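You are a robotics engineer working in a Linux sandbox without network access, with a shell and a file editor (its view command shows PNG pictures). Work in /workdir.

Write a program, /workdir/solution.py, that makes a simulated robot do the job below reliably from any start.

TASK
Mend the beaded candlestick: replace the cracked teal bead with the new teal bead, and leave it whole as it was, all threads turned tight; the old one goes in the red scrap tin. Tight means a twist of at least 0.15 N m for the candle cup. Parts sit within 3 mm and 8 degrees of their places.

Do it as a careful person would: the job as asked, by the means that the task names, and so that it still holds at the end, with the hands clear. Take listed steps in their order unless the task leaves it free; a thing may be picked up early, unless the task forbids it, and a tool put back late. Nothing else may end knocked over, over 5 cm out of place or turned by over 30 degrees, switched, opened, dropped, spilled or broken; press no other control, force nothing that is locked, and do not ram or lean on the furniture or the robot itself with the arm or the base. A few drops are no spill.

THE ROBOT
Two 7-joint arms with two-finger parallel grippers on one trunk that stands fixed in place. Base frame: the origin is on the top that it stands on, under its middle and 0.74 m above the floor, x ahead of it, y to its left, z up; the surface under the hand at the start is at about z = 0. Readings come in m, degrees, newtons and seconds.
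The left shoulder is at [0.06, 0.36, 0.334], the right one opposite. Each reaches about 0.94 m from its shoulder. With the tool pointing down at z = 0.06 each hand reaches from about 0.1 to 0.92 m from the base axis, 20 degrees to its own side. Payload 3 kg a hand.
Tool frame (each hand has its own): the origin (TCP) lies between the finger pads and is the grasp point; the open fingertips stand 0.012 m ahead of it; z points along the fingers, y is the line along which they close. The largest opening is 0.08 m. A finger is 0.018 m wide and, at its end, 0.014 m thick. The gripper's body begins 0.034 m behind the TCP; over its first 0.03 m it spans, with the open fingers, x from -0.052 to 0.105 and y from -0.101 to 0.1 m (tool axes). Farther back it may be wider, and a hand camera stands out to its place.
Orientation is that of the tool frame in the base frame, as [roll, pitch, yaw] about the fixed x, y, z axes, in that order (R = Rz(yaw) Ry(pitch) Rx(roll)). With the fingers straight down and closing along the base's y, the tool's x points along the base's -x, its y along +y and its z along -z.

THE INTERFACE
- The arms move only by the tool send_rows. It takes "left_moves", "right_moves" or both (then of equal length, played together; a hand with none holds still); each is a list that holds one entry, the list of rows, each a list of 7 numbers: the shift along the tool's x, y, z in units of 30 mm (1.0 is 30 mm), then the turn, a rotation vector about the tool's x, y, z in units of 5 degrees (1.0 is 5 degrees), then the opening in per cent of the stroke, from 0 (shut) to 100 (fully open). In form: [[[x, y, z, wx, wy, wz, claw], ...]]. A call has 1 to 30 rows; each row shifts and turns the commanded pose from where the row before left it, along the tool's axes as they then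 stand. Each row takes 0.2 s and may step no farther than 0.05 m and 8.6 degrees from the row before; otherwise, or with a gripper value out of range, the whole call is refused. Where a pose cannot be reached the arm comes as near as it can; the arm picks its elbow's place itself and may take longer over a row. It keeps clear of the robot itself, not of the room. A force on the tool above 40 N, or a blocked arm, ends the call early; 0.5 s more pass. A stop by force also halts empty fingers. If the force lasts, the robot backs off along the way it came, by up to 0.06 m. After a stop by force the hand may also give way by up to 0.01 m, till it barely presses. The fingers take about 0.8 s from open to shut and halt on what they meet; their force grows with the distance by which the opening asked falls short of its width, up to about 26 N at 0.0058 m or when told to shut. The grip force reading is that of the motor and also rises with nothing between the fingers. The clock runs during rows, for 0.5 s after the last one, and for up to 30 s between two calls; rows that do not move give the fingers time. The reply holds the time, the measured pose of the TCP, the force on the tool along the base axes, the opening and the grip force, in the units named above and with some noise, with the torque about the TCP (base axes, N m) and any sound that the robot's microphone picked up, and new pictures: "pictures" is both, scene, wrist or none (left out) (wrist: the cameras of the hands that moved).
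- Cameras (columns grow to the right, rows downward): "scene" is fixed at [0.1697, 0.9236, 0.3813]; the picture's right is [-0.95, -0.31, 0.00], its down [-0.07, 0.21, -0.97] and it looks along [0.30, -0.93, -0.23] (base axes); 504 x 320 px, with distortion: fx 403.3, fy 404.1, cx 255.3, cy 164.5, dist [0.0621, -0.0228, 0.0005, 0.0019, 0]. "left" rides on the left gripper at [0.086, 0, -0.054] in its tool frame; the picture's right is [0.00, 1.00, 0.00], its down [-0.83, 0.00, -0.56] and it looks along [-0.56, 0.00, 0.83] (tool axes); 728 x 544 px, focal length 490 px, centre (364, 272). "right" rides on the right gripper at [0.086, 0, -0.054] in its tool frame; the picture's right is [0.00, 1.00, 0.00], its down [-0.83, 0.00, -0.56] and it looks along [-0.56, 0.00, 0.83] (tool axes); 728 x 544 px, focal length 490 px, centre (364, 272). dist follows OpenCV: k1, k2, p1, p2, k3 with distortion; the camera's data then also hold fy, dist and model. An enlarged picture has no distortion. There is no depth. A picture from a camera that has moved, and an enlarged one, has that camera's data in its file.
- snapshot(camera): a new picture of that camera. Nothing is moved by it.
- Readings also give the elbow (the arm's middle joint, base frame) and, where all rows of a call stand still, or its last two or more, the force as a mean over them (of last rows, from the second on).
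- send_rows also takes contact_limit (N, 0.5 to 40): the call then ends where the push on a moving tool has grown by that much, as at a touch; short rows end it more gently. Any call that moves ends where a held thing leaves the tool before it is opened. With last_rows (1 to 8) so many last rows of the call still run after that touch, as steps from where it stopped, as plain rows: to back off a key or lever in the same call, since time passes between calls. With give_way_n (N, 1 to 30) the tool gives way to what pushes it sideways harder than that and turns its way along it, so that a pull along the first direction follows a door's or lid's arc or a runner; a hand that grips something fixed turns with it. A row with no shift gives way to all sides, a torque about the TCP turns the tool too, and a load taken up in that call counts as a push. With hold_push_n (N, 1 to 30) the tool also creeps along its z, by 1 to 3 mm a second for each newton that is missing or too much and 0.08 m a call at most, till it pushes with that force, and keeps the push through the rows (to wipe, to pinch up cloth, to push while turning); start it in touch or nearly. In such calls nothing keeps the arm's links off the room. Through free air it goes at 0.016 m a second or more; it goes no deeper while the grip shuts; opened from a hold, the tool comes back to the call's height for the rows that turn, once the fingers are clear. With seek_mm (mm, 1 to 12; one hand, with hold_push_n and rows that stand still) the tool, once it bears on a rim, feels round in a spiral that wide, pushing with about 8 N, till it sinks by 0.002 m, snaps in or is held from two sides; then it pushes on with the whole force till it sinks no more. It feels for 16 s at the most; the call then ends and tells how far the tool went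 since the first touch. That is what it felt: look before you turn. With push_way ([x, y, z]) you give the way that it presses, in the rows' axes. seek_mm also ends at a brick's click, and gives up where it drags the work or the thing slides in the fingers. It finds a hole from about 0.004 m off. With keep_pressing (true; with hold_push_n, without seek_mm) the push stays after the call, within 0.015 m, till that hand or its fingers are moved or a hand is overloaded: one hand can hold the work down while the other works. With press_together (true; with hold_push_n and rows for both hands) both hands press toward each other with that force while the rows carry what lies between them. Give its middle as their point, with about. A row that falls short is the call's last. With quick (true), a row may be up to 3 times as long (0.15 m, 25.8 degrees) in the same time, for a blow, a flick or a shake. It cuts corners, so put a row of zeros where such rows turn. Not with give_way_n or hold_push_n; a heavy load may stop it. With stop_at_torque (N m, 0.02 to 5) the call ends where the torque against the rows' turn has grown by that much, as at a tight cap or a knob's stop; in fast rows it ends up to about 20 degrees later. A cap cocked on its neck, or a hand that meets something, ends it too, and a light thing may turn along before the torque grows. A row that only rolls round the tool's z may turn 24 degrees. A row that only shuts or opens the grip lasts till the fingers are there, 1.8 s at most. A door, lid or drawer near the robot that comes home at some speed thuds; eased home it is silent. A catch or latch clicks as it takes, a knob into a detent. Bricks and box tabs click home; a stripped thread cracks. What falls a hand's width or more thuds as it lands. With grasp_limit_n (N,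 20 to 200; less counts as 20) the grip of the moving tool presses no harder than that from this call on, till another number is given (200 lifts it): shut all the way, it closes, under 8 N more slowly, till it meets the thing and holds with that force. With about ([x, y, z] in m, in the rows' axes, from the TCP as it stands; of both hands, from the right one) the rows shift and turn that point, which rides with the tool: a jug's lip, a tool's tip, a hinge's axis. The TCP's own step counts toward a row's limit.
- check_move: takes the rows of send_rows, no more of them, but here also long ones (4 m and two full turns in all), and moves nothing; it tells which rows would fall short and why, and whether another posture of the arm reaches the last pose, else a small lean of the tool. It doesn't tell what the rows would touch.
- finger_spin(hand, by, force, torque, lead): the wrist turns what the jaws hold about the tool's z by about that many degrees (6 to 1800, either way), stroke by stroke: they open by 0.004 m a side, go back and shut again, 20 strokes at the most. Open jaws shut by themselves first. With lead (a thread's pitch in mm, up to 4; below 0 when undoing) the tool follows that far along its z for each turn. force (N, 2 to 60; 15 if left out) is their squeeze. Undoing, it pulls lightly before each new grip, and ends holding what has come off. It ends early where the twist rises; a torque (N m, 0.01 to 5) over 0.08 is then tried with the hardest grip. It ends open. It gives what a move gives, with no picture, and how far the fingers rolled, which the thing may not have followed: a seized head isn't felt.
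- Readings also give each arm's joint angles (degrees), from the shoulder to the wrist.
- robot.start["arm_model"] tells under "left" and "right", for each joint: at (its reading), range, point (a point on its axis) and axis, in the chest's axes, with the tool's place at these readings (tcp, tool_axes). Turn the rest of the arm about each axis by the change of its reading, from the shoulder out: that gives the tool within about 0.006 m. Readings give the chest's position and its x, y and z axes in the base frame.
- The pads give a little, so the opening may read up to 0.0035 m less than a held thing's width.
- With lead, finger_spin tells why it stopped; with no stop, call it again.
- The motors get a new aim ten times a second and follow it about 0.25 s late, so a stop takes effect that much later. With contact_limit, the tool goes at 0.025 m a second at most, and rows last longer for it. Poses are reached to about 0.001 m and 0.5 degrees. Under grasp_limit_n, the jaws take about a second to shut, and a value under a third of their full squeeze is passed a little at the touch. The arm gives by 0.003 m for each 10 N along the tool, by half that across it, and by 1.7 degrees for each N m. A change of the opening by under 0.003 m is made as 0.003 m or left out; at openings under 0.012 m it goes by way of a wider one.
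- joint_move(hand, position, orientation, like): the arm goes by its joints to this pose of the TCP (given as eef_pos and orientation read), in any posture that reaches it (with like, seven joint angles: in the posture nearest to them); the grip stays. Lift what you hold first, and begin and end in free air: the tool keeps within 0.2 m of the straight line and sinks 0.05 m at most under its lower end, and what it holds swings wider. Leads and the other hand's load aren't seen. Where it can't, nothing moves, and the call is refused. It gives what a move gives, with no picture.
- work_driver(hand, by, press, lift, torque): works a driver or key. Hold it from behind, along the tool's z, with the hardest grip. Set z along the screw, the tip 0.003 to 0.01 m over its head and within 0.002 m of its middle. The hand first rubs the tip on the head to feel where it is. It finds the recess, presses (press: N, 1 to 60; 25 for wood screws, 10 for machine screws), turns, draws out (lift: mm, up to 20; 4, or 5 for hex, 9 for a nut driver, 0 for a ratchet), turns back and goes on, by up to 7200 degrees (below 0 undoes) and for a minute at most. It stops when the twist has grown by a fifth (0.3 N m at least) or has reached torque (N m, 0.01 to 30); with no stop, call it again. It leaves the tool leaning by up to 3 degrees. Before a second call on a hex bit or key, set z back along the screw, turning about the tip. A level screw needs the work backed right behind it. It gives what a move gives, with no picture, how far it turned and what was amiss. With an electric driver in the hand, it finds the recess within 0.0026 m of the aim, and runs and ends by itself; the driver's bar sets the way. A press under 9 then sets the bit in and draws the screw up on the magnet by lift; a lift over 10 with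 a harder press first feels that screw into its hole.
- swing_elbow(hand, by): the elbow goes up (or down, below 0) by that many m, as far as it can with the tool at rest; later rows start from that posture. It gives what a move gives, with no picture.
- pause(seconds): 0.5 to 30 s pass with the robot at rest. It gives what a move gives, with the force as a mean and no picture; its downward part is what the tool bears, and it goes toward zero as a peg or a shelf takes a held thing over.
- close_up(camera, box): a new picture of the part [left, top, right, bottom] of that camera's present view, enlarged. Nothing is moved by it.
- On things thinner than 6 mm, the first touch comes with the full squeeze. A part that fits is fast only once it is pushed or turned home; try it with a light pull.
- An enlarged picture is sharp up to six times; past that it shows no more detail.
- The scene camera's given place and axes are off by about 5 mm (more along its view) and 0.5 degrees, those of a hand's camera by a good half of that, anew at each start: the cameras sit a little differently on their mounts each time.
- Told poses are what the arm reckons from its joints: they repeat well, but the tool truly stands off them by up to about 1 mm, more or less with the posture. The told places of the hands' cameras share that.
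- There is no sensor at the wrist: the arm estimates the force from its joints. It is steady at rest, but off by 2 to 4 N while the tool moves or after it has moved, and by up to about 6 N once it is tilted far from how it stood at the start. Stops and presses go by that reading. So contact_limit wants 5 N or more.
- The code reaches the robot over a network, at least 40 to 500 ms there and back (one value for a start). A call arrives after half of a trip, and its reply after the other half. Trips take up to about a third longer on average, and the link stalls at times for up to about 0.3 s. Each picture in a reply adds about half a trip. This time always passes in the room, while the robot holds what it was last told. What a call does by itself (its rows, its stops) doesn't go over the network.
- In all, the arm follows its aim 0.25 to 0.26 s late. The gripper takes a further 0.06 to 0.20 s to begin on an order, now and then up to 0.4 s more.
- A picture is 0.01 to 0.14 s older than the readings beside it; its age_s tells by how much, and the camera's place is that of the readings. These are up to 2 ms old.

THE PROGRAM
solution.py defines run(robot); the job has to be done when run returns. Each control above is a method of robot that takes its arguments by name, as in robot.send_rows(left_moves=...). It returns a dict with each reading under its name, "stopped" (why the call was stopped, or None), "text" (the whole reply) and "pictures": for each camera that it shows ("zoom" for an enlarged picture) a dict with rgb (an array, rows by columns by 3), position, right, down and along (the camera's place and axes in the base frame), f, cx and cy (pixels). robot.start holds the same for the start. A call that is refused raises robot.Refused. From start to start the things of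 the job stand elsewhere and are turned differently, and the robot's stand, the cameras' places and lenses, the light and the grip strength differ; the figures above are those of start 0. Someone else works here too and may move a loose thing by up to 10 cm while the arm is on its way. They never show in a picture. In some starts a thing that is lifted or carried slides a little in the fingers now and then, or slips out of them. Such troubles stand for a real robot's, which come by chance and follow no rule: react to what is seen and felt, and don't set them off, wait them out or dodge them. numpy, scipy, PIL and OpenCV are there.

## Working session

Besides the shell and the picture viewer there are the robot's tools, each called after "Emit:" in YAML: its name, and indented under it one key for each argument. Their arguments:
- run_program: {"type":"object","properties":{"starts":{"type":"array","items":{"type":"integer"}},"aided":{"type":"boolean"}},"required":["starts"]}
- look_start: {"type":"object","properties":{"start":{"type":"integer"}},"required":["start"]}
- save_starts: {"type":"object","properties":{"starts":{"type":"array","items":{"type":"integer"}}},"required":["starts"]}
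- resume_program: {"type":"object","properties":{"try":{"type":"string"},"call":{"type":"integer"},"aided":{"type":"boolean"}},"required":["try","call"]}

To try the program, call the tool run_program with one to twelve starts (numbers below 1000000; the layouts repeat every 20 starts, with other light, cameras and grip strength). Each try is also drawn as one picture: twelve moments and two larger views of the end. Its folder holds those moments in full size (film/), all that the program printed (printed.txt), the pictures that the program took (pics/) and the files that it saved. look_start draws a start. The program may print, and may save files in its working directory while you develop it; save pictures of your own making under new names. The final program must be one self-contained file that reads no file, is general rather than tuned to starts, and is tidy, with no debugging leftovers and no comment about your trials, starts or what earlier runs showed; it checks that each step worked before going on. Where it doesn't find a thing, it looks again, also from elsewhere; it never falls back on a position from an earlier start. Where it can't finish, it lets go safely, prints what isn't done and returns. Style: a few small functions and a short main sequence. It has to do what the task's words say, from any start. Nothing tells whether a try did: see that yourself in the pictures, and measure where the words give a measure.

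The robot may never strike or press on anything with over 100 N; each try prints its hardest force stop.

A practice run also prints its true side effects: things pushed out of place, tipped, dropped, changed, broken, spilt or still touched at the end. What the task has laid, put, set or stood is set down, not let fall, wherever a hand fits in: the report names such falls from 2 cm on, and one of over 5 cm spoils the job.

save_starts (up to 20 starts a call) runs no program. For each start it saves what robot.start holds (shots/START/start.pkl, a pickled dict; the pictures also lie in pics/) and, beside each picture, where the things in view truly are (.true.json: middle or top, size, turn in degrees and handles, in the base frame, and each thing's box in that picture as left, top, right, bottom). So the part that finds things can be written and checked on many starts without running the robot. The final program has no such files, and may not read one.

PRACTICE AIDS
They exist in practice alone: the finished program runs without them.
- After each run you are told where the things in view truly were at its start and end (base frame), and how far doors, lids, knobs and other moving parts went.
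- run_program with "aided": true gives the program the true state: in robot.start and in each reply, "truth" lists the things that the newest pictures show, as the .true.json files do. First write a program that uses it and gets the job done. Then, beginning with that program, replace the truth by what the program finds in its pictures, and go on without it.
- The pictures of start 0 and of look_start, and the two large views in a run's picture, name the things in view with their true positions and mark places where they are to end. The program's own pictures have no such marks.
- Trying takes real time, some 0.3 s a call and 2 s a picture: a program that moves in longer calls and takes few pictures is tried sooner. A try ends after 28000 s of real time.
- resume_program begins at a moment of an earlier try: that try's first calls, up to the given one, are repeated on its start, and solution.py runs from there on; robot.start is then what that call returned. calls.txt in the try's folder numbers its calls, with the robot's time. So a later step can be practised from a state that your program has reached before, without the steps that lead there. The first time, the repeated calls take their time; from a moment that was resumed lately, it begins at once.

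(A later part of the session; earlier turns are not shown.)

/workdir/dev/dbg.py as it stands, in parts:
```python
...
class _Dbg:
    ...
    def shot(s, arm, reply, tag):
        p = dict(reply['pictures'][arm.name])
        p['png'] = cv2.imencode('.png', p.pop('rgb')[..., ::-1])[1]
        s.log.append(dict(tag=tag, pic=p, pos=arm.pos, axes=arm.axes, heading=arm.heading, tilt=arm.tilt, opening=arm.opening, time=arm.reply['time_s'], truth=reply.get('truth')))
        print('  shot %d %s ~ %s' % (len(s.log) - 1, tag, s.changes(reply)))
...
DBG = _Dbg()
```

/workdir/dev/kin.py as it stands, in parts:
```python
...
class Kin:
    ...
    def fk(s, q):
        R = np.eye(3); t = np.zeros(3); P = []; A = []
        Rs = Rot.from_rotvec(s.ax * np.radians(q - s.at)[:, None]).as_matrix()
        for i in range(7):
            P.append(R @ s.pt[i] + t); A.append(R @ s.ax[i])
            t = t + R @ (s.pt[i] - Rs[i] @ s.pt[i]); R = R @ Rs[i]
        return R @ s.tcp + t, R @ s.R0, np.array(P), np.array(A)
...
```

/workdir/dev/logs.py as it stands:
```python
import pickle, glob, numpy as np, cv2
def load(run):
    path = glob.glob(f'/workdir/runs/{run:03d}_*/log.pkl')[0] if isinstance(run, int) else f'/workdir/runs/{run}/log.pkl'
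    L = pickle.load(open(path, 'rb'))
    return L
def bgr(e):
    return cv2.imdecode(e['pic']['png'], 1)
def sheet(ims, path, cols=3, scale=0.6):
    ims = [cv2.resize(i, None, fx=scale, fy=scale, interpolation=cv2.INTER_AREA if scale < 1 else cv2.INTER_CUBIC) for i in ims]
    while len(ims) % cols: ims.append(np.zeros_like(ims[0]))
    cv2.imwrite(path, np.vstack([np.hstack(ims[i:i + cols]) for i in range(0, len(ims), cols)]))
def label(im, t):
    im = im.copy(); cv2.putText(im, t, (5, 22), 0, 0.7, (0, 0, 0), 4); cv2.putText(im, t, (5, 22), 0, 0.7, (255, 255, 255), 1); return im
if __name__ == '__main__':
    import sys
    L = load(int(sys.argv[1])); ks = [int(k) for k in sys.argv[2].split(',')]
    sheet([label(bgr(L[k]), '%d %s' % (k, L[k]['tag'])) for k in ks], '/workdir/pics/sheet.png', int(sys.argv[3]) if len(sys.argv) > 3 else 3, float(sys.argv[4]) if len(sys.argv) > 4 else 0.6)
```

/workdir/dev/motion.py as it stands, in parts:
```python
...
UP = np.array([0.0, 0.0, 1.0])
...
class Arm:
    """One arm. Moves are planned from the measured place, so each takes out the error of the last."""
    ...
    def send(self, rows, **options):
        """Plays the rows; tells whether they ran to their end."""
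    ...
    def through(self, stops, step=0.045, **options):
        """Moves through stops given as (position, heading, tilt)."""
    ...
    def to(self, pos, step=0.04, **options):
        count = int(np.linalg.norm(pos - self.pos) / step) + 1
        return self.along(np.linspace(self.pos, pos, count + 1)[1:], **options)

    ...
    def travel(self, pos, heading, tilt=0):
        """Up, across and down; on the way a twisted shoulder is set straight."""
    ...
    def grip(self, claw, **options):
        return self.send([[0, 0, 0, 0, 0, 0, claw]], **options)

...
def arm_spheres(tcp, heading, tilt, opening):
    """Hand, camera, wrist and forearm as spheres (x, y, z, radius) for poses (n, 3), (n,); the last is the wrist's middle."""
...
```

```bash
cd /workdir/dev; python3 - <<'EOF'
from kin import *
st = pickle.load(open('../shots/12/start.pkl', 'rb'))
K = Kin(st, 'right')
for q in ([-67,-32,123,144,11,66,-32],[-69,-33,125,144,13,64,-33]):
    p, R, P, A = K.fk(np.array(q, float))
    print(np.round(p,3), 'elbow', np.round(P[3],3), 'j5', np.round(P[4],3), 'ax5', np.round(A[4],2), 'ax6', np.round(A[5],2), 'j7', np.round(P[6],3))
from motion import *
print(np.round(arm_spheres(np.array([[0.2795,-0.167,0.0655]]), 251, 48, 0.046)[0][[0,1,-1,-2]],3))
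EOF
grep -n "brass spacer" ../runs/016_start12/printed.txt | head -5; grep -A12 "# park brass" ../runs/016_start12/printed.txt | cut -c1-130; sed -n '/# threaded candle cup/,/# seated/p' ../runs/016_start1/printed.txt | cut -c1-170; grep -B1 -A13 "shot 4 " ../runs/016_start1/printed.txt | cut -c1-170
```

```text
[ 0.279 -0.165  0.078] elbow [ 0.044 -0.144  0.578] j5 [ 0.271 -0.051  0.272] ax5 [ 0.52  0.05 -0.86] ax6 [-0.7   0.6  -0.39] j7 [ 0.304 -0.095  0.144]
[ 0.279 -0.165  0.066] elbow [ 0.047 -0.138  0.573] j5 [ 0.272 -0.054  0.262] ax5 [ 0.51  0.03 -0.86] ax6 [-0.68  0.63 -0.38] j7 [ 0.305 -0.096  0.134]
[[ 0.293 -0.07   0.268  0.06 ]
 [ 0.262 -0.109  0.33   0.075]
 [ 0.33  -0.022  0.204  0.06 ]
 [ 0.34   0.009  0.233  0.055]]
81:# take off brass spacer 246.09794958898914 0.02796875
83:  shot 17 before brass spacer ~ 
87:  shot 18 gripped brass spacer ~ 
90:  shot 19 lifted brass spacer ~ 
91:# park brass spacer [ 0.27857511 -0.16980789  0.012     ] 251.02800760723554 0.022449765498555516
# park brass spacer [ 0.27857511 -0.16980789  0.012     ] 251.02800760723554 0.022449765498555516
  t=169 r[280.0 -167.1 117.4] h251/0 F[1 0 1] Tz0.03 op24.4/26 q[8 -18 44 174 33 22 -52] head pan, tilt: [18.0, 63.3] ~ braspa 282
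  shot 20 spot brass spacer ~ 
  t=172 r[279.8 -166.0 52.6] h251/48 F[0 -3 0] Tz-0.06 op24.4/26 q[-4 34 50 141 -40 76 13] head pan, tilt: [18.0, 63.3] ~ lowspa 2
  t=174 r[278.8 -167.0 29.4] h251/48 F[0 -2 1] Tz0.06 op24.4/26 q[-2 37 46 140 -43 74 14] head pan, tilt: [18.0, 63.3] / STOP9 tou
# set down brass spacer False [-0.74151516 -0.00321092  1.7       ]
  t=175 r[278.8 -167.0 29.3] h251/48 F[1 -2 0] Tz0.06 op38.4/0 q[-2 37 46 140 -43 74 14] head pan, tilt: [18.0, 63.3] ~ 
  t=176 r[280.4 -166.6 97.5] h251/48 F[-0 -1 1] Tz-0.06 op38.4/0 q[-8 24 56 143 -33 78 7] head pan, tilt: [18.0, 63.3] ~ 
# take off cracked teal bead 231.09794958898914 0.027875
  t=179 r[215.6 -8.2 244.9] h231/0 F[-0 -1 1] Tz-0.13 op38.4/0 q[8 -39 59 152 40 57 -15] head pan, tilt: [18.0, 63.3] ~ 
  shot 21 before cracked teal bead ~ 
  t=182 r[218.3 -5.4 225.2] h231/53 F[-0 -3 1] Tz-0.10 op68.4/0 q[-60 -30 116 117 23 106 -11] head pan, tilt: [18.0, 63.3] ~ 
  t=187 r[217.7 -5.3 103.1] h231/53 F[1 -3 1] Tz-0.14 op68.4/0 q[-68 -44 127 118 32 96 -17] head pan, tilt: [18.0, 63.3] ~ 
# threaded candle cup [ 1.   0.3 -0.1]
  t=341 r[322.4 -17.9 197.9] h162/0 F[-2 -1 -2] Tz0.39 op27.8/33 q[16 -9 37 149 8 38 64]  ~ newbea 322,-19,100 t0 y-137 | larbea 323,-18,142 t0 y-128 | cancup 323,-18,190
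  t=342 r[323.1 -17.5 200.3] h162/0 F[-0 0 -1] Tz0.11 op39.8/0 q[16 -9 37 149 8 39 64]  ~ braspa 322,-19,123 t0 y-128 | larbea 322,-19,142 t0 y-128 | cancup 323,-18,189 t
  t=343 r[322.8 -17.7 193.2] h162/0 F[-2 -0 -1] Tz0.30 op39.8/0 q[16 -8 37 149 8 38 65]  ~ 
  t=346 r[323.3 -18.3 192.8] h402/-0 F[0 0 -1] Tz0.23 op27.8/34 q[36 -7 16 149 3 37 -172]  ~ 
  t=350 r[322.9 -18.3 191.9] h162/-0 F[0 -0 -1] Tz0.25 op27.8/33 q[19 -8 34 150 7 37 65] STOP11 torque (meas) ~ braspa 323,-19,123 t0 y-128 | larbea 322,-18,142 t0 y-128 
  t=351 r[323.1 -18.4 193.7] h162/-0 F[-0 1 -1] Tz0.26 op39.8/0 q[19 -8 34 149 7 37 65]  ~ larbea 322,-19,142 t0 y-128
# seated after 480.20000000000005
  t=27 r[323.5 -18.0 244.9] h162/-0 F[1 0 -1] Tz0.26 op80.0/0 q[14 -16 38 147 14 47 60]  ~ 
  shot 4 unscrew ~ 
  t=28 r[322.7 -18.5 222.4] h162/0 F[-1 1 -0] Tz0.42 op40.0/0 q[14 -13 39 148 12 43 61]  ~ 
  t=30 r[323.1 -17.5 191.7] h162/0 F[-0 1 -0] Tz0.57 op40.0/0 q[12 -8 41 149 9 37 64]  ~ 
  t=36 r[323.4 -17.9 192.0] h162/-0 F[-1 1 -1] Tz0.32 op39.7/0 q[11 -8 43 149 9 37 64]  ~ canfoo 324,-18,93 t0 y-113 | lowspa 324,-18,41 t0 y-113 | larbeaW 324,-18,64 t0 
  t=42 r[323.0 -17.8 192.1] h162/-0 F[0 2 -1] Tz0.07 op39.7/0 q[11 -8 43 149 9 38 64]  ~ dripan 323,-18,162 t0 y-113 | cancup 324,-18,184 t0 y2
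  t=48 r[323.3 -17.8 192.3] h162/-0 F[0 1 -2] Tz0.34 op40.2/0 q[11 -8 42 149 9 37 64]  ~ canfoo 323,-18,93 t0 y-113 | lowspa 323,-18,41 t0 y-113 | larbeaW 323,-18,64 t0 y
  t=54 r[323.3 -17.6 192.0] h162/-0 F[0 1 -1] Tz0.11 op40.0/0 q[11 -8 43 149 9 37 64]  ~ cancup 323,-18,186 t0 y119
  t=59 r[323.3 -17.4 192.0] h162/-0 F[-0 1 0] Tz0.15 op40.0/0 q[11 -8 43 149 9 37 64]  ~ cancup 323,-18,187 t0 y-6
  t=65 r[323.1 -18.1 191.8] h162/-0 F[1 1 -1] Tz0.43 op40.2/0 q[12 -8 42 149 9 37 64]  ~ cancup 323,-18,188 t0 y-126
  t=70 r[323.3 -17.9 192.1] h162/-0 F[1 1 -1] Tz0.09 op40.0/0 q[12 -8 42 149 9 37 64]  ~ cancup 323,-18,189 t0 y115
  t=76 r[323.8 -17.4 192.0] h162/-0 F[0 1 -1] Tz0.25 op40.0/0 q[12 -8 42 149 8 37 64]  ~ cancup 323,-18,189 t0 y-5
  t=81 r[323.5 -18.0 191.8] h162/-0 F[1 0 -1] Tz0.20 op39.8/0 q[12 -8 42 150 9 37 64]  ~ cancup 323,-18,190 t0 y-125
  t=87 r[323.5 -18.0 191.8] h162/-0 F[-2 0 -0] Tz0.09 op40.0/0 q[16 -8 38 149 7 37 65]  ~ cancup 323,-17,190 t0 y113
  t=88 r[322.1 -17.3 245.1] h162/-0 F[0 0 -2] Tz0.01 op40.0/0 q[14 -16 39 147 14 47 60]  ~ 
```

View /workdir/runs/016_start12/film.png

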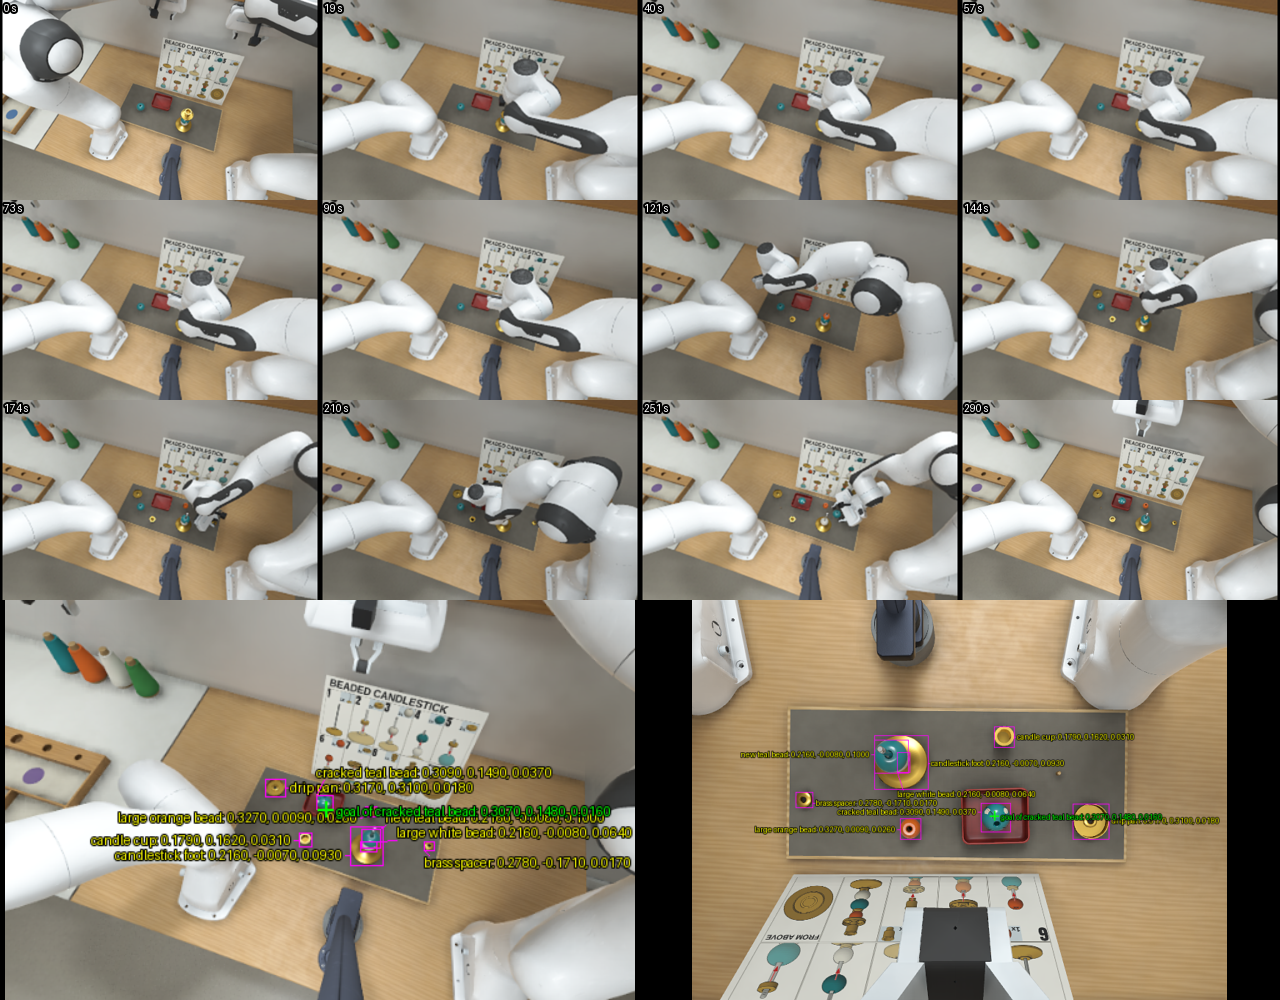

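```bash
cd /workdir/dev; sed -i 's/L = load(int(sys.argv\[1\]))/L = load(sys.argv[1] if "_" in sys.argv[1] else int(sys.argv[1]))/' logs.py; python3 - <<'EOF'
from logs import *
ims=[]
for run, ks in (('016_start6',(17,18,19)),('016_start1',(17,18,19)),('016_start2',(0,1,3))):
    L=load(run); ims += [label(bgr(L[k]), '%s %d %s'%(run[4:],k,L[k]['tag'])) for k in ks]
sheet(ims,'/workdir/pics/sheet.png',3,0.6)
EOF
tail -12 ../runs/016_start6/calls.txt
```

```text
72 179.3 s send_rows
73 179.7 s snapshot
74 182.5 s send_rows
75 187.2 s send_rows
76 188.8 s send_rows
77 189.2 s snapshot
78 191.7 s send_rows
79 193.7 s send_rows
80 194.2 s snapshot
81 194.8 s snapshot
82 198.7 s send_rows
83 199.2 s snapshot
```

View /workdir/pics/sheet.png

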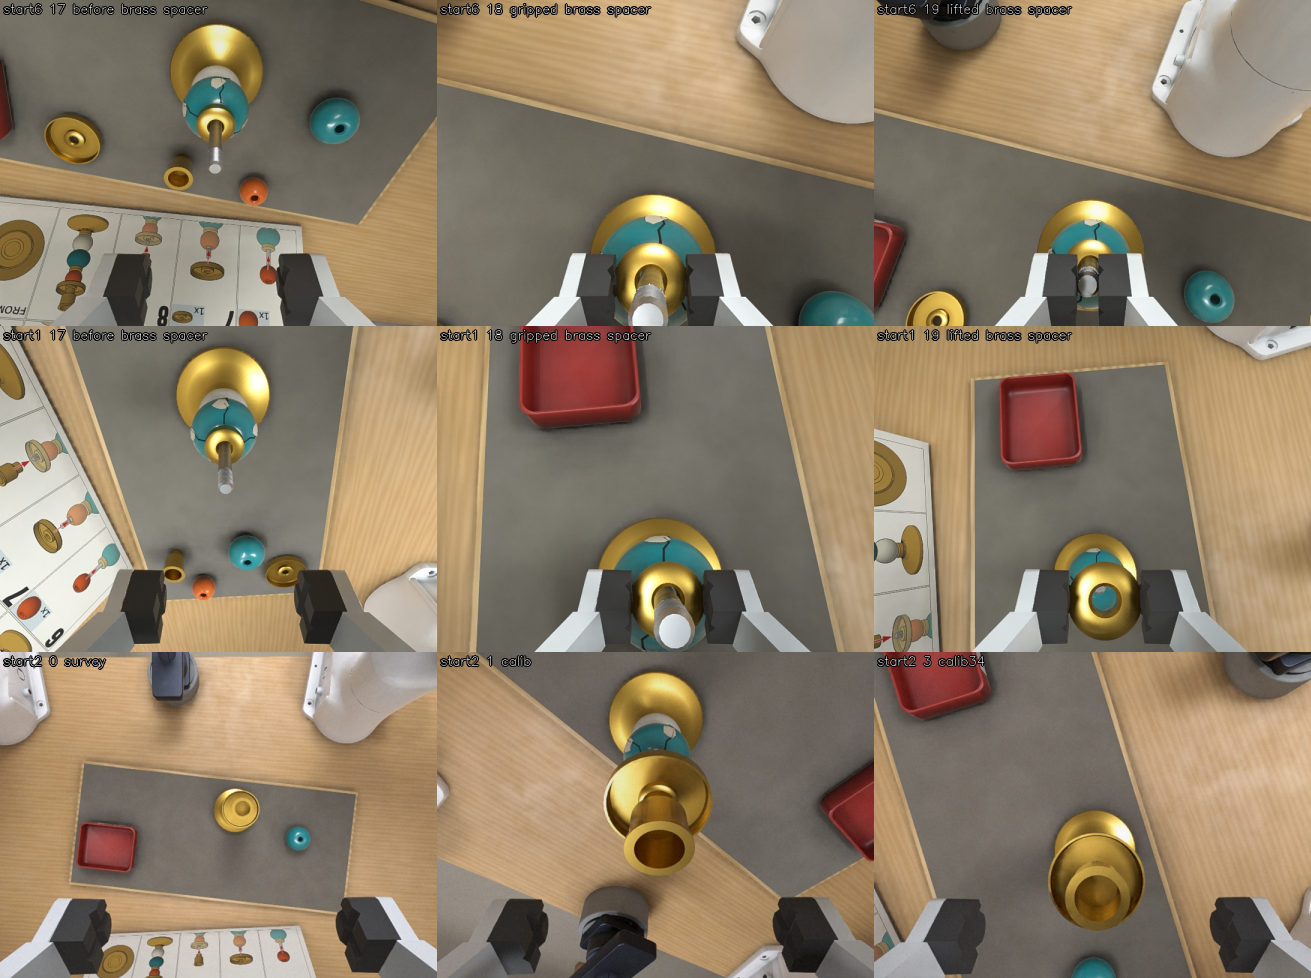

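```bash
cd /workdir/dev; cat > x3.py <<'EOF'

def run(robot):
    arm = Arm(robot, 'right'); arm.claw = 0
    p = arm.pos.copy(); h = arm.heading
    DBG.shot(arm, robot.snapshot(camera='right'), 'x')
    for k in range(6):
        print('# lift', k)
        ok = arm.to(np.r_[p[:2], 0.203], step=0.008)
        if ok:
            arm.send([[0,0,0,0,0,0,0]] * 10)
            arm.through([(np.r_[p[:2], 0.25], h, 48), (np.r_[p[:2], 0.25], h + 40, 0), (np.r_[p[:2], 0.25], h, 48), (np.r_[p[:2], 0.203], h, 48)])
            arm.to(np.r_[p[:2], 0.195], step=0.004)
            arm.to(p, step=0.004, contact_limit=8)
        arm.grip(57)
        arm.to(p, step=0.008)
        arm.grip(0)
EOF
cat motion.py dbg.py x3.py > ../solution.py
```

```text
(no output)
```

Emit:
resume_program:
  try: "016_start6"
  call: 76
  aided: true

```text
start 6: the program ran to its end; ended at 288 s after 41 calls; force stops 0; side effects: candle spacer is still touched; picture: runs/017_start6/film.png
truly, at the start (base frame, m): candlestick foot middle [0.267, 0.227, 0.093], turned -108.0 degrees; brass spacer middle [0.267, 0.227, 0.041], turned -108.0 degrees; large white bead middle [0.267, 0.227, 0.064], turned -108.0 degrees; new teal bead middle [0.289, 0.352, 0.03], turned -94.0 degrees; brass spacer middle [0.267, 0.227, 0.123], turned -108.0 degrees; large orange bead middle [0.267, 0.227, 0.142], turned -108.0 degrees; drip pan middle [0.267, 0.227, 0.161], turned -108.0 degrees; candle cup middle [0.267, 0.227, 0.183], turned -108.0 degrees; cracked teal bead middle [0.267, 0.227, 0.1], turned -108.0 degrees; scrap tin top [0.325, -0.031, 0.016], turned -94.0 degrees; candlestick leaflet middle [0.568, 0.18, 0.133], turned -88.0 degrees; red scrap tin middle [0.325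, -0.031, 0.026], turned -94.0 degrees; repair board middle [0.298, 0.181, 0.012], turned -94.0 degrees
truly, at the end (base frame, m): candlestick foot middle [0.267, 0.227, 0.093], turned -108.0 degrees; brass spacer middle [0.267, 0.227, 0.041], turned -108.0 degrees; large white bead middle [0.267, 0.227, 0.064], turned -108.0 degrees; new teal bead middle [0.289, 0.352, 0.03], turned -94.0 degrees; brass spacer middle [0.267, 0.227, 0.123], turned -112.0 degrees; large orange bead middle [0.396, 0.296, 0.026], turned 140.0 degrees; drip pan middle [0.366, 0.086, 0.018], turned 162.0 degrees; candle cup middle [0.375, 0.205, 0.031], turned -114.0 degrees; cracked teal bead middle [0.267, 0.227, 0.1], turned -108.0 degrees; scrap tin top [0.325, -0.031, 0.016], turned -94.0 degrees; repair board middle [0.298, 0.182, 0.012], turned -94.0 degrees; red scrap tin middle [0.325, -0.031, 0.026], turned -94.0 degrees; candlestick leaflet middle [0.568, 0.18, 0.133], turned -88.0 degrees
]  ~ braspa 267,228,124 t0 y-117
  t=235 r[271.1 227.5 135.0] h191/48 F[1 1 1] Tz-0.03 op45.6/0 q[54 47 8 80 29 88 39]  ~ braspa 267,227,123 t0 y-117
  t=237 r[270.9 227.6 133.8] h191/48 F[0 1 1] Tz-0.04 op45.6/0 q[54 47 8 80 29 88 39]  ~ 
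  t=238 r[271.0 227.6 133.9] h191/48 F[0 1 1] Tz-0.04 op24.6/41 q[54 47 8 80 29 88 39]  ~ 
# lift 3
  t=241 r[270.4 227.8 202.9] h191/48 F[1 0 1] Tz-0.03 op0.0/31 q[53 42 9 80 29 93 43] STOP9 the held thing left the tool (meas) ~ braspa 267,227,123 t0 y-112
  t=242 r[270.5 227.8 202.8] h191/48 F[1 0 1] Tz0.00 op45.6/0 q[53 42 9 80 29 93 43]  ~ 
  t=245 r[270.8 227.8 134.3] h191/48 F[0 0 2] Tz0.05 op45.6/0 q[53 47 9 80 28 88 40]  ~ 
  t=246 r[270.8 227.7 134.3] h191/48 F[0 1 2] Tz0.08 op24.6/40 q[53 47 9 80 28 88 40]  ~ 
# lift 4
  t=249 r[270.7 227.6 202.8] h191/48 F[-0 1 1] Tz-0.03 op24.6/40 q[52 42 10 80 29 93 43]  ~ braspa 267,227,191 t0 y-112
  t=252 r[270.6 227.6 202.7] h191/48 F[-0 1 1] Tz-0.05 op24.6/40 q[52 42 10 80 29 93 43]  ~ 
  t=257 r[270.6 228.4 203.1] h191/48 F[1 1 0] Tz0.13 op24.6/40 q[53 42 9 80 29 93 43]  ~ braspa 267,228,192 t0 y-112
  t=259 r[270.4 227.1 195.0] h191/48 F[0 2 1] Tz0.13 op24.6/40 q[53 42 9 80 29 92 42]  ~ braspa 267,227,184 t0 y-112
  t=263 r[270.6 226.8 135.0] h191/48 F[1 1 1] Tz0.07 op24.6/40 q[53 47 9 80 28 87 40]  ~ braspa 267,226,123 t0 y-112
  t=265 r[270.7 226.8 135.1] h191/48 F[1 1 2] Tz0.08 op45.2/0 q[53 47 9 80 28 87 40]  ~ 
  t=266 r[270.4 228.3 133.8] h191/48 F[0 1 1] Tz0.09 op45.2/0 q[53 47 9 80 28 88 40]  ~ 
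  t=267 r[270.4 228.2 133.8] h191/48 F[0 1 1] Tz0.07 op24.6/40 q[53 47 9 80 28 88 40]  ~ braspa 267,228,123 t0 y-112
# lift 5
  t=270 r[270.1 227.3 202.9] h191/48 F[0 1 0] Tz0.04 op24.6/40 q[52 42 10 80 29 93 43]  ~ braspa 266,227,192 t0 y-112
  t=273 r[270.1 227.4 202.8] h191/48 F[0 1 0] Tz0.04 op24.6/40 q[52 42 10 80 29 92 43]  ~ 
  t=278 r[271.2 227.7 203.7] h191/48 F[1 1 2] Tz0.10 op24.6/40 q[53 42 8 80 29 93 43]  ~ braspa 268,227,193 t0 y-112
  t=280 r[270.5 227.3 194.3] h191/48 F[0 1 1] Tz0.17 op24.6/40 q[53 42 8 80 29 92 42]  ~ braspa 267,227,183 t0 y-112
  t=284 r[270.5 227.0 134.7] h191/48 F[0 1 0] Tz0.00 op24.6/40 q[54 47 8 80 29 87 40]  ~ braspa 267,227,124 t0 y-112
  t=285 r[270.5 227.1 134.7] h191/48 F[0 1 1] Tz-0.01 op45.6/0 q[54 47 8 80 29 87 40]  ~ braspa 267,227,123 t0 y-112
  t=286 r[270.5 227.0 134.7] h191/48 F[0 1 1] Tz0.01 op45.6/0 q[54 47 8 80 29 87 40]  ~ 
  t=288 r[270.3 227.2 133.8] h191/48 F[-0 2 1] Tz0.14 op24.6/40 q[54 47 8 80 29 87 40]  ~
```

```bash
cd /workdir/runs; cut -c1-190 017_start6/printed.txt | sed 's/q\[[^]]*\]//' | head -30
```

```text
  shot 0 x ~ canfoo 267,227,93 t0 y-108 | lowspa 267,227,41 t0 y-108 | larbeaW 267,227,64 t0 y-108 | newbea 289,352,30 t0 y-94 | braspa 267,227,123 t0 y-108 | larbea 396,296,26 t0 y140 | dri
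# lift 0
  t=192 r[270.6 227.5 173.1] h191/48 F[2 3 -1] Tz0.10 op7.4/41  STOP7 the held thing left the tool (meas) ~ braspa 267,227,123 t0 y-117
  t=193 r[269.9 226.7 173.1] h191/48 F[1 1 2] Tz0.09 op45.2/0   ~ 
  t=195 r[270.6 227.1 134.5] h191/48 F[0 0 1] Tz0.07 op45.2/0   ~ 
  t=197 r[270.7 227.1 134.7] h191/48 F[0 0 1] Tz0.08 op24.6/40   ~ braspa 268,227,123 t0 y-117
# lift 1
  t=199 r[270.7 228.3 202.7] h191/48 F[1 -1 0] Tz0.06 op24.6/40   ~ braspa 267,228,191 t0 y-117
  t=202 r[270.7 228.3 202.5] h191/48 F[1 -0 0] Tz0.07 op24.6/40   ~ braspa 268,228,191 t0 y-117
  t=208 r[270.5 227.9 203.1] h191/48 F[0 1 1] Tz-0.04 op24.6/40   ~ braspa 267,227,192 t1 y-117
  t=209 r[270.6 227.6 195.2] h191/48 F[1 1 2] Tz-0.04 op24.6/40   ~ braspa 267,227,184 t1 y-117
  t=213 r[269.6 227.9 134.4] h191/48 F[0 1 2] Tz0.04 op24.6/39   ~ braspa 267,227,123 t0 y-117
  t=215 r[269.5 226.8 134.2] h191/48 F[0 1 1] Tz-0.02 op45.6/0   ~ 
  t=216 r[270.8 228.3 134.4] h191/48 F[0 0 1] Tz-0.01 op45.6/0   ~ 
  t=218 r[270.7 228.1 134.1] h191/48 F[0 0 1] Tz-0.04 op24.6/40   ~ braspa 267,228,123 t0 y-117
# lift 2
  t=220 r[270.7 226.8 202.5] h191/48 F[-0 1 -0] Tz-0.06 op24.6/40   ~ braspa 267,226,191 t0 y-117
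  t=223 r[270.8 226.8 202.4] h191/48 F[-0 1 -0] Tz-0.04 op24.6/40   ~ 
  t=228 r[270.8 227.9 204.3] h191/48 F[0 1 2] Tz0.15 op24.6/40   ~ braspa 267,227,193 t0 y-117
  t=230 r[269.9 227.2 193.8] h191/48 F[0 1 2] Tz0.05 op24.6/40   ~ braspa 266,227,183 t0 y-117
  t=234 r[271.4 228.2 135.0] h191/48 F[1 0 1] Tz-0.08 op24.6/40   ~ braspa 267,228,124 t0 y-117
  t=235 r[271.1 227.5 135.0] h191/48 F[1 1 1] Tz-0.03 op45.6/0   ~ braspa 267,227,123 t0 y-117
  t=237 r[270.9 227.6 133.8] h191/48 F[0 1 1] Tz-0.04 op45.6/0   ~ 
  t=238 r[271.0 227.6 133.9] h191/48 F[0 1 1] Tz-0.04 op24.6/41   ~ 
# lift 3
  t=241 r[270.4 227.8 202.9] h191/48 F[1 0 1] Tz-0.03 op0.0/31  STOP9 the held thing left the tool (meas) ~ braspa 267,227,123 t0 y-112
  t=242 r[270.5 227.8 202.8] h191/48 F[1 0 1] Tz0.00 op45.6/0   ~ 
  t=245 r[270.8 227.8 134.3] h191/48 F[0 0 2] Tz0.05 op45.6/0   ~ 
  t=246 r[270.8 227.7 134.3] h191/48 F[0 1 2] Tz0.08 op24.6/40   ~ 
# lift 4
```

```bash
cd /workdir/dev; cat > x3.py <<'EOF'

def run(robot):
    arm = Arm(robot, 'right'); arm.claw = 0
    p0 = arm.pos.copy(); h = arm.heading
    DBG.shot(arm, robot.snapshot(camera='right'), 'x')
    for name, dz, limit in (('deep', -0.0025, 200), ('gentle', 0, 22), ('same', 0, 200)):
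        p = p0 + UP * dz
        for k in range(8):
            arm.grip(57)
            arm.to(p, step=0.008)
            arm.grip(0, grasp_limit_n=limit)
            ok = arm.to(np.r_[p[:2], 0.175], step=0.008)
            print('#', name, k, ok, arm.pos[2], arm.opening)
            if ok:
                ok = arm.to(p + UP * 0.002, step=0.008)
                if not ok: print('# lost going down')
    arm.grip(57)
    arm.to(np.r_[p[:2], 0.25])
    o = np.array([0.396, 0.296, 0.0295])
    arm.claw = 68
    arm.travel(o + UP * 0.05, 183, 0)
    DBG.shot(arm, robot.snapshot(camera='right'), 'x')
    for k in range(14):
        arm.to(o, step=0.008)
        arm.grip(0)
        ok = arm.to(o + UP * 0.045, step=0.008)
        print('# orange', k, ok, arm.pos[2], arm.opening)
        if not ok: break
        arm.to(o + UP * 0.001, step=0.008)
        arm.grip(68)
    print('\n' * 50)
EOF
cat motion.py dbg.py x3.py > ../solution.py
```

```text
(no output)
```

Emit:
resume_program:
  try: "016_start6"
  call: 76
  aided: true

```text
start 6: the program ran to its end; ended at 525 s after 195 calls; force stops 0; side effects: none; picture: runs/018_start6/film.png
truly, at the start (base frame, m): candlestick foot middle [0.267, 0.227, 0.093], turned -108.0 degrees; brass spacer middle [0.267, 0.227, 0.041], turned -108.0 degrees; large white bead middle [0.267, 0.227, 0.064], turned -108.0 degrees; new teal bead middle [0.289, 0.352, 0.03], turned -94.0 degrees; brass spacer middle [0.267, 0.227, 0.123], turned -108.0 degrees; large orange bead middle [0.267, 0.227, 0.142], turned -108.0 degrees; drip pan middle [0.267, 0.227, 0.161], turned -108.0 degrees; candle cup middle [0.267, 0.227, 0.183], turned -108.0 degrees; cracked teal bead middle [0.267, 0.227, 0.1],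 turned -108.0 degrees; scrap tin top [0.325, -0.031, 0.016], turned -94.0 degrees; candlestick leaflet middle [0.568, 0.18, 0.133], turned -88.0 degrees; red scrap tin middle [0.325, -0.031, 0.026], turned -94.0 degrees; repair board middle [0.298, 0.181, 0.012], turned -94.0 degrees
truly, at the end (base frame, m): candlestick foot middle [0.267, 0.227, 0.093], turned -108.0 degrees; brass spacer middle [0.267, 0.227, 0.041], turned -108.0 degrees; large white bead middle [0.267, 0.227, 0.064], turned -108.0 degrees; new teal bead middle [0.289, 0.352, 0.03], turned -94.0 degrees; brass spacer middle [0.267, 0.227, 0.123], turned -110.0 degrees; large orange bead middle [0.398, 0.356, 0.026], turned 144.0 degrees; drip pan middle [0.366, 0.086, 0.018], turned 162.0 degrees; candle cup middle [0.375, 0.206, 0.031], turned -114.0 degrees; cracked teal bead middle [0.267, 0.227, 0.1], turned -108.0 degrees; scrap tin top [0.325, -0.03, 0.016], turned -94.0 degrees; repair board middle [0.298, 0.182, 0.012], turned -94.0 degrees; candlestick leaflet middle [0.568, 0.18, 0.133], turned -88.0 degrees; red scrap tin middle [0.325, -0.03, 0.026], turned -94.0 degrees
p0.0/28 q[66 57 -4 75 4 48 58]  ~ 
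  t=481 r[396.5 296.2 30.6] h183/0 F[0 -0 1] Tz0.16 op53.8/0 q[65 57 -4 75 4 48 58]  ~ 
  t=482 r[395.4 295.8 30.2] h183/0 F[1 -0 1] Tz0.15 op53.8/0 q[66 57 -4 75 4 48 58]  ~ 
  t=484 r[395.5 295.7 29.9] h183/0 F[1 0 1] Tz0.13 op0.0/31 q[66 57 -4 75 4 48 58]  ~ 
  t=486 r[396.5 295.4 73.9] h183/0 F[-0 1 -0] Tz0.09 op0.0/30 q[66 52 -4 77 4 51 58]  ~ 
# orange 9 True 0.0739 0.0
  t=488 r[395.8 296.2 30.8] h183/0 F[0 2 2] Tz0.11 op0.0/31 q[66 57 -5 75 5 48 57]  ~ 
  t=490 r[395.6 296.3 31.0] h183/0 F[0 2 2] Tz0.12 op53.8/0 q[66 57 -5 75 5 48 57]  ~ 
  t=491 r[395.7 296.2 29.7] h183/0 F[-0 2 1] Tz0.13 op53.8/0 q[66 58 -5 75 5 48 57]  ~ 
  t=492 r[395.7 296.1 29.6] h183/0 F[-0 2 2] Tz0.10 op0.0/31 q[66 58 -5 75 5 48 57]  ~ 
  t=494 r[395.7 296.3 75.0] h183/0 F[-0 0 1] Tz0.08 op0.0/31 q[66 52 -5 77 5 51 57]  ~ 
# orange 10 True 0.075 0.0
  t=497 r[396.0 296.0 29.4] h183/0 F[1 1 1] Tz0.08 op0.0/31 q[66 57 -4 75 5 48 57]  ~ 
  t=498 r[396.0 296.0 29.7] h183/0 F[1 1 1] Tz0.07 op53.8/0 q[66 57 -4 75 5 48 57]  ~ 
  t=499 r[396.0 296.0 29.7] h183/0 F[1 1 1] Tz0.06 op53.8/0 q[66 57 -4 75 5 48 57]  ~ 
  t=501 r[396.0 296.0 29.6] h183/0 F[1 1 1] Tz0.06 op0.0/31 q[66 57 -4 75 5 48 57]  ~ 
  t=503 r[395.8 295.9 75.2] h183/0 F[1 1 0] Tz0.13 op0.0/31 q[66 52 -5 77 5 51 57]  ~ 
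# orange 11 True 0.0752 0.0
  t=505 r[395.7 295.9 29.7] h183/0 F[1 0 1] Tz0.15 op0.0/31 q[66 57 -4 75 5 48 57]  ~ 
  t=507 r[395.6 295.9 29.8] h183/0 F[0 0 1] Tz0.13 op54.2/0 q[66 57 -4 75 5 48 57]  ~ 
  t=508 r[395.6 295.9 29.8] h183/0 F[0 0 1] Tz0.13 op54.2/0 q[66 57 -4 75 5 48 57]  ~ 
  t=510 r[396.6 295.2 30.1] h183/0 F[1 -0 1] Tz0.07 op0.0/29 q[66 57 -4 75 5 48 57]  ~ 
  t=512 r[395.6 296.0 73.9] h183/0 F[0 1 -1] Tz0.15 op0.0/30 q[66 52 -4 77 4 51 58]  ~ 
# orange 12 True 0.0739 0.0
  t=514 r[396.9 296.0 30.5] h183/0 F[0 1 1] Tz0.29 op0.0/29 q[66 57 -4 75 5 48 58]  ~ 
  t=516 r[396.8 296.0 30.7] h183/0 F[0 1 1] Tz0.30 op54.2/0 q[66 57 -4 75 4 48 58]  ~ 
  t=517 r[395.3 296.1 29.5] h183/0 F[0 1 2] Tz0.29 op54.2/0 q[66 57 -4 75 4 48 58]  ~ 
  t=519 r[395.3 296.1 29.6] h183/0 F[0 1 2] Tz0.28 op0.0/31 q[66 57 -4 75 5 48 58]  ~ 
  t=521 r[395.6 296.3 74.7] h183/0 F[-0 0 0] Tz-0.06 op0.0/31 q[66 52 -4 77 4 51 58]  ~ 
# orange 13 True 0.0747 0.0
  t=523 r[396.6 295.9 29.6] h183/0 F[-0 -0 1] Tz0.15 op0.0/31 q[66 58 -4 75 4 48 58]  ~ 
  t=525 r[396.5 296.0 29.8] h183/0 F[0 -0 1] Tz0.15 op54.6/0 q[66 57 -4 75 4 48 58]  ~
```

```bash
cd /workdir/runs; d=$(ls -d 0*_start6 | tail -1); grep -B1 "^#" $d/printed.txt | grep -v "^--" | sed 's/q\[[^]]*\]//; s/h191\/48//' | paste - - | cut -c1-170
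```

```text
  t=196 r[270.6 227.3 175.0]  F[-0 1 0] Tz-0.02 op24.6/40   ~ braspa 267,227,166 t0 y-108	# deep 0 True 0.175 0.0246
  t=204 r[271.0 227.1 174.7]  F[1 0 0] Tz0.06 op24.6/40   ~ braspa 267,227,166 t0 y-108 | crabea 267,227,100 t0 y-108	# deep 1 True 0.1747 0.0246
  t=213 r[271.0 227.7 174.6]  F[0 1 1] Tz0.06 op24.6/40   ~ braspa 268,227,166 t0 y-108	# deep 2 True 0.1746 0.0246
  t=221 r[271.1 227.4 174.8]  F[1 1 -0] Tz-0.04 op24.6/40   ~ braspa 268,227,166 t0 y-111	# deep 3 True 0.1748 0.0246
  t=230 r[270.3 227.0 174.4]  F[0 1 1] Tz0.07 op24.6/40   ~ braspa 268,227,165 t0 y-111	# deep 4 True 0.1744 0.0246
  t=238 r[270.9 227.3 174.6]  F[0 1 -0] Tz0.24 op24.6/40   ~ braspa 268,227,166 t0 y-110	# deep 5 True 0.1746 0.0246
  t=246 r[270.3 227.7 175.7]  F[0 0 1] Tz-0.04 op24.6/40   ~ braspa 267,227,166 t0 y-110	# deep 6 True 0.1757 0.0246
  t=255 r[270.1 227.3 175.3]  F[1 1 1] Tz0.16 op24.6/40   ~ braspa 267,227,167 t0 y-110	# deep 7 True 0.1753 0.0246
  t=264 r[270.3 227.3 174.7]  F[1 1 1] Tz0.06 op24.6/19   ~ braspa 267,227,164 t0 y-107	# gentle 0 True 0.1747 0.0246
  t=272 r[270.8 227.6 175.0]  F[0 1 0] Tz0.04 op24.6/19   ~ braspa 267,227,163 t0 y-108	# gentle 1 True 0.175 0.0246
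  t=281 r[270.5 227.8 175.3] h190/48 F[1 1 1] Tz0.32 op24.6/19   ~ braspa 267,227,164 t0 y-109	# gentle 2 True 0.1753 0.0246
  t=290 r[270.4 227.2 175.4]  F[1 1 1] Tz0.08 op24.6/20   ~ braspa 267,227,164 t0 y-107	# gentle 3 True 0.1754 0.0246
  t=298 r[271.0 227.5 174.8]  F[-0 2 1] Tz0.17 op24.6/20   ~ braspa 268,227,164 t0 y-108	# gentle 4 True 0.1748 0.0246
  t=307 r[270.7 228.0 174.5]  F[1 1 0] Tz0.11 op24.6/19   ~ braspa 267,227,163 t0 y-107	# gentle 5 True 0.1745 0.0246
  t=316 r[270.8 227.3 174.9]  F[0 0 1] Tz0.09 op24.6/20   ~ braspa 268,227,163 t0 y-106	# gentle 6 True 0.1749 0.0246
  t=325 r[270.7 227.8 174.9]  F[1 1 1] Tz0.15 op24.6/20   ~ braspa 268,227,164 t0 y-106	# gentle 7 True 0.1749 0.0246
  t=333 r[270.4 227.9 175.2]  F[1 -1 -1] Tz0.03 op24.2/40   ~ braspa 268,228,164 t0 y-106	# same 0 True 0.1752 0.0242
  t=342 r[270.2 227.4 174.9]  F[1 0 1] Tz0.06 op24.6/40   ~ braspa 267,227,161 t1 y-108	# same 1 True 0.1749 0.0246
  t=350 r[271.0 226.9 175.0]  F[0 0 0] Tz0.04 op24.2/40   ~ braspa 268,227,164 t0 y-108	# same 2 True 0.175 0.0242
  t=359 r[270.3 227.6 174.9]  F[1 1 1] Tz0.00 op24.2/40   ~ braspa 267,227,163 t0 y-108	# same 3 True 0.1749 0.0242
  t=367 r[270.5 227.3 174.7]  F[-1 2 -0] Tz0.17 op24.6/40   ~ braspa 267,227,164 t0 y-111	# same 4 True 0.1747 0.0246
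  t=375 r[270.7 227.3 175.4]  F[1 1 0] Tz-0.03 op24.6/40   ~ braspa 268,227,164 t0 y-111	# same 5 True 0.1754 0.0246
  t=383 r[270.6 226.8 174.9]  F[0 2 2] Tz0.05 op24.6/40   ~ braspa 267,227,163 t0 y-110	# same 6 True 0.1749 0.0246
  t=391 r[270.7 227.7 174.7]  F[0 1 0] Tz0.32 op24.2/40   ~ braspa 266,227,163 t0 y-110	# same 7 True 0.1747 0.0242
  t=406 r[396.3 296.5 74.6] h183/0 F[0 0 1] Tz0.05 op0.0/31   ~ 	# orange 0 True 0.0746 0.0
  t=415 r[396.4 295.8 74.4] h183/0 F[-0 2 1] Tz0.18 op0.0/31   ~ 	# orange 1 True 0.0744 0.0
  t=424 r[395.9 295.8 74.1] h183/0 F[0 0 0] Tz0.04 op0.0/29   ~ 	# orange 2 True 0.0741 0.0
  t=433 r[395.4 296.4 74.5] h183/0 F[-1 0 0] Tz-0.06 op0.0/30   ~ 	# orange 3 True 0.0745 0.0
  t=442 r[396.3 295.6 74.8] h183/0 F[0 0 -1] Tz0.06 op0.0/30   ~ 	# orange 4 True 0.0748 0.0
  t=450 r[395.7 295.6 73.6] h183/0 F[2 1 0] Tz0.01 op0.0/31   ~ 	# orange 5 True 0.0736 0.0
  t=459 r[396.0 295.8 74.0] h183/0 F[-0 1 0] Tz0.08 op0.0/28   ~ 	# orange 6 True 0.074 0.0
  t=468 r[396.4 295.6 73.5] h183/0 F[-0 1 -1] Tz0.09 op0.0/31   ~ 	# orange 7 True 0.0735 0.0
  t=477 r[396.6 295.8 74.4] h183/0 F[0 1 0] Tz0.23 op0.0/28   ~ 	# orange 8 True 0.0744 0.0
  t=486 r[396.5 295.4 73.9] h183/0 F[-0 1 -0] Tz0.09 op0.0/30   ~ 	# orange 9 True 0.0739 0.0
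  t=494 r[395.7 296.3 75.0] h183/0 F[-0 0 1] Tz0.08 op0.0/31   ~ 	# orange 10 True 0.075 0.0
  t=503 r[395.8 295.9 75.2] h183/0 F[1 1 0] Tz0.13 op0.0/31   ~ 	# orange 11 True 0.0752 0.0
  t=512 r[395.6 296.0 73.9] h183/0 F[0 1 -1] Tz0.15 op0.0/30   ~ 	# orange 12 True 0.0739 0.0
  t=521 r[395.6 296.3 74.7] h183/0 F[-0 0 0] Tz-0.06 op0.0/31   ~ 	# orange 13 True 0.0747 0.0
```

```bash
cd /workdir/runs; grep -n "shot" 018_start6/printed.txt | cut -c1-200; grep -B3 "shot 1" 018_start6/printed.txt | sed 's/q\[[^]]*\]//' | cut -c1-200; for d in 016_start1 016_start12; do grep -B2 "gripped brass\|# set down brass\|picked brass\|# threaded brass" $d/printed.txt | sed 's/q\[[^]]*\]//; s/head pan, tilt: [^]]*\]//' | cut -c1-150; done
```

```text
1:  shot 0 x ~ canfoo 267,227,93 t0 y-108 | lowspa 267,227,41 t0 y-108 | larbeaW 267,227,64 t0 y-108 | newbea 289,352,30 t0 y-94 | braspa 267,227,123 t0 y-108 | larbea 396,296,26 t0 y140 | dripan 366,
149:  shot 1 x ~ 
  t=394 r[270.7 227.9 136.9] h191/48 F[1 2 2] Tz0.09 op45.2/0   ~ braspa 267,227,123 t0 y-110
  t=396 r[270.4 227.5 249.9] h191/48 F[0 1 1] Tz0.05 op45.2/0   ~ 
  t=399 r[395.8 295.7 79.5] h183/0 F[1 0 1] Tz0.09 op54.2/0   ~ larbea 398,353,26 t0 y143
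  shot 1 x ~ 
  t=162 r[322.8 -14.9 134.9] h262/48 F[-0 1 -0] Tz0.46 op46.2/0   ~ 
  t=163 r[323.1 -15.0 134.9] h262/48 F[1 1 -1] Tz0.43 op24.6/33   ~ braspa 323,-17,123 t0 y-113
  shot 18 gripped brass spacer ~ 
--
  t=172 r[243.8 62.2 51.9] h246/48 F[-0 -0 -2] Tz0.36 op24.6/33   ~ lowspa 243,60,40 t0 y-128
  t=175 r[244.1 61.9 28.9] h246/48 F[-1 0 -0] Tz0.36 op24.6/33  STOP10 touch (line) ~ lowspa 323,-18,41 t0 y-112 | braspa 243,60,17 t0 y-128
# set down brass spacer False [ 0.23301713 -0.34450788  1.2       ]
--
  t=257 r[243.6 62.4 27.7] h261/48 F[-1 -1 -0] Tz0.65 op24.6/33   ~ 
  t=258 r[243.2 63.3 78.1] h261/48 F[-1 0 -3] Tz0.38 op24.6/33   ~ braspa 243,60,68 t0 y-128
  shot 32 picked brass spacer ~ braspa 243,60,67 t0 y-128
--
  shot 34 over rod brass spacer ~ 
  t=270 r[323.2 -15.2 133.6] h262/48 F[-0 -1 -0] Tz0.58 op24.6/32  STOP26 touch (line) ~ braspa 323,-18,123 t0 y-128
# threaded brass spacer [-0.19111094 -0.14673717 -0.1       ]
  t=161 r[216.9 -4.6 134.5] h246/48 F[0 -2 0] Tz-0.02 op45.5/0   ~ 
  t=162 r[216.9 -4.6 134.5] h246/48 F[0 -2 0] Tz-0.02 op24.4/26   ~ 
  shot 18 gripped brass spacer ~ 
--
  t=172 r[279.8 -166.0 52.6] h251/48 F[0 -3 0] Tz-0.06 op24.4/26   ~ lowspa 279,-170,40 t1 y-88
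  t=174 r[278.8 -167.0 29.4] h251/48 F[0 -2 1] Tz0.06 op24.4/26   / STOP9 touch (line) ~ lowspa 216,-8,41 t0 y-91 | braspa 278,-171,17 t0 y-88
# set down brass spacer False [-0.74151516 -0.00321092  1.7       ]
```

```bash
cd /workdir/dev; python3 - <<'EOF'
from logs import *
L=load('016_start6'); L2=load('016_start1'); L3=load(12)
c=lambda e,x,y,w=150,h=100: bgr(e)[y-h:y+h,x-w:x+w]
sheet([c(L[18],357,444), c(L2[19],380,444), c(L3[37],357,444), c(L[17],190,444), c(L3[22],357,444), c(L3[10],357,444)],'/workdir/pics/sheet.png',3,1.5)
EOF
```

```text
(no output)
```

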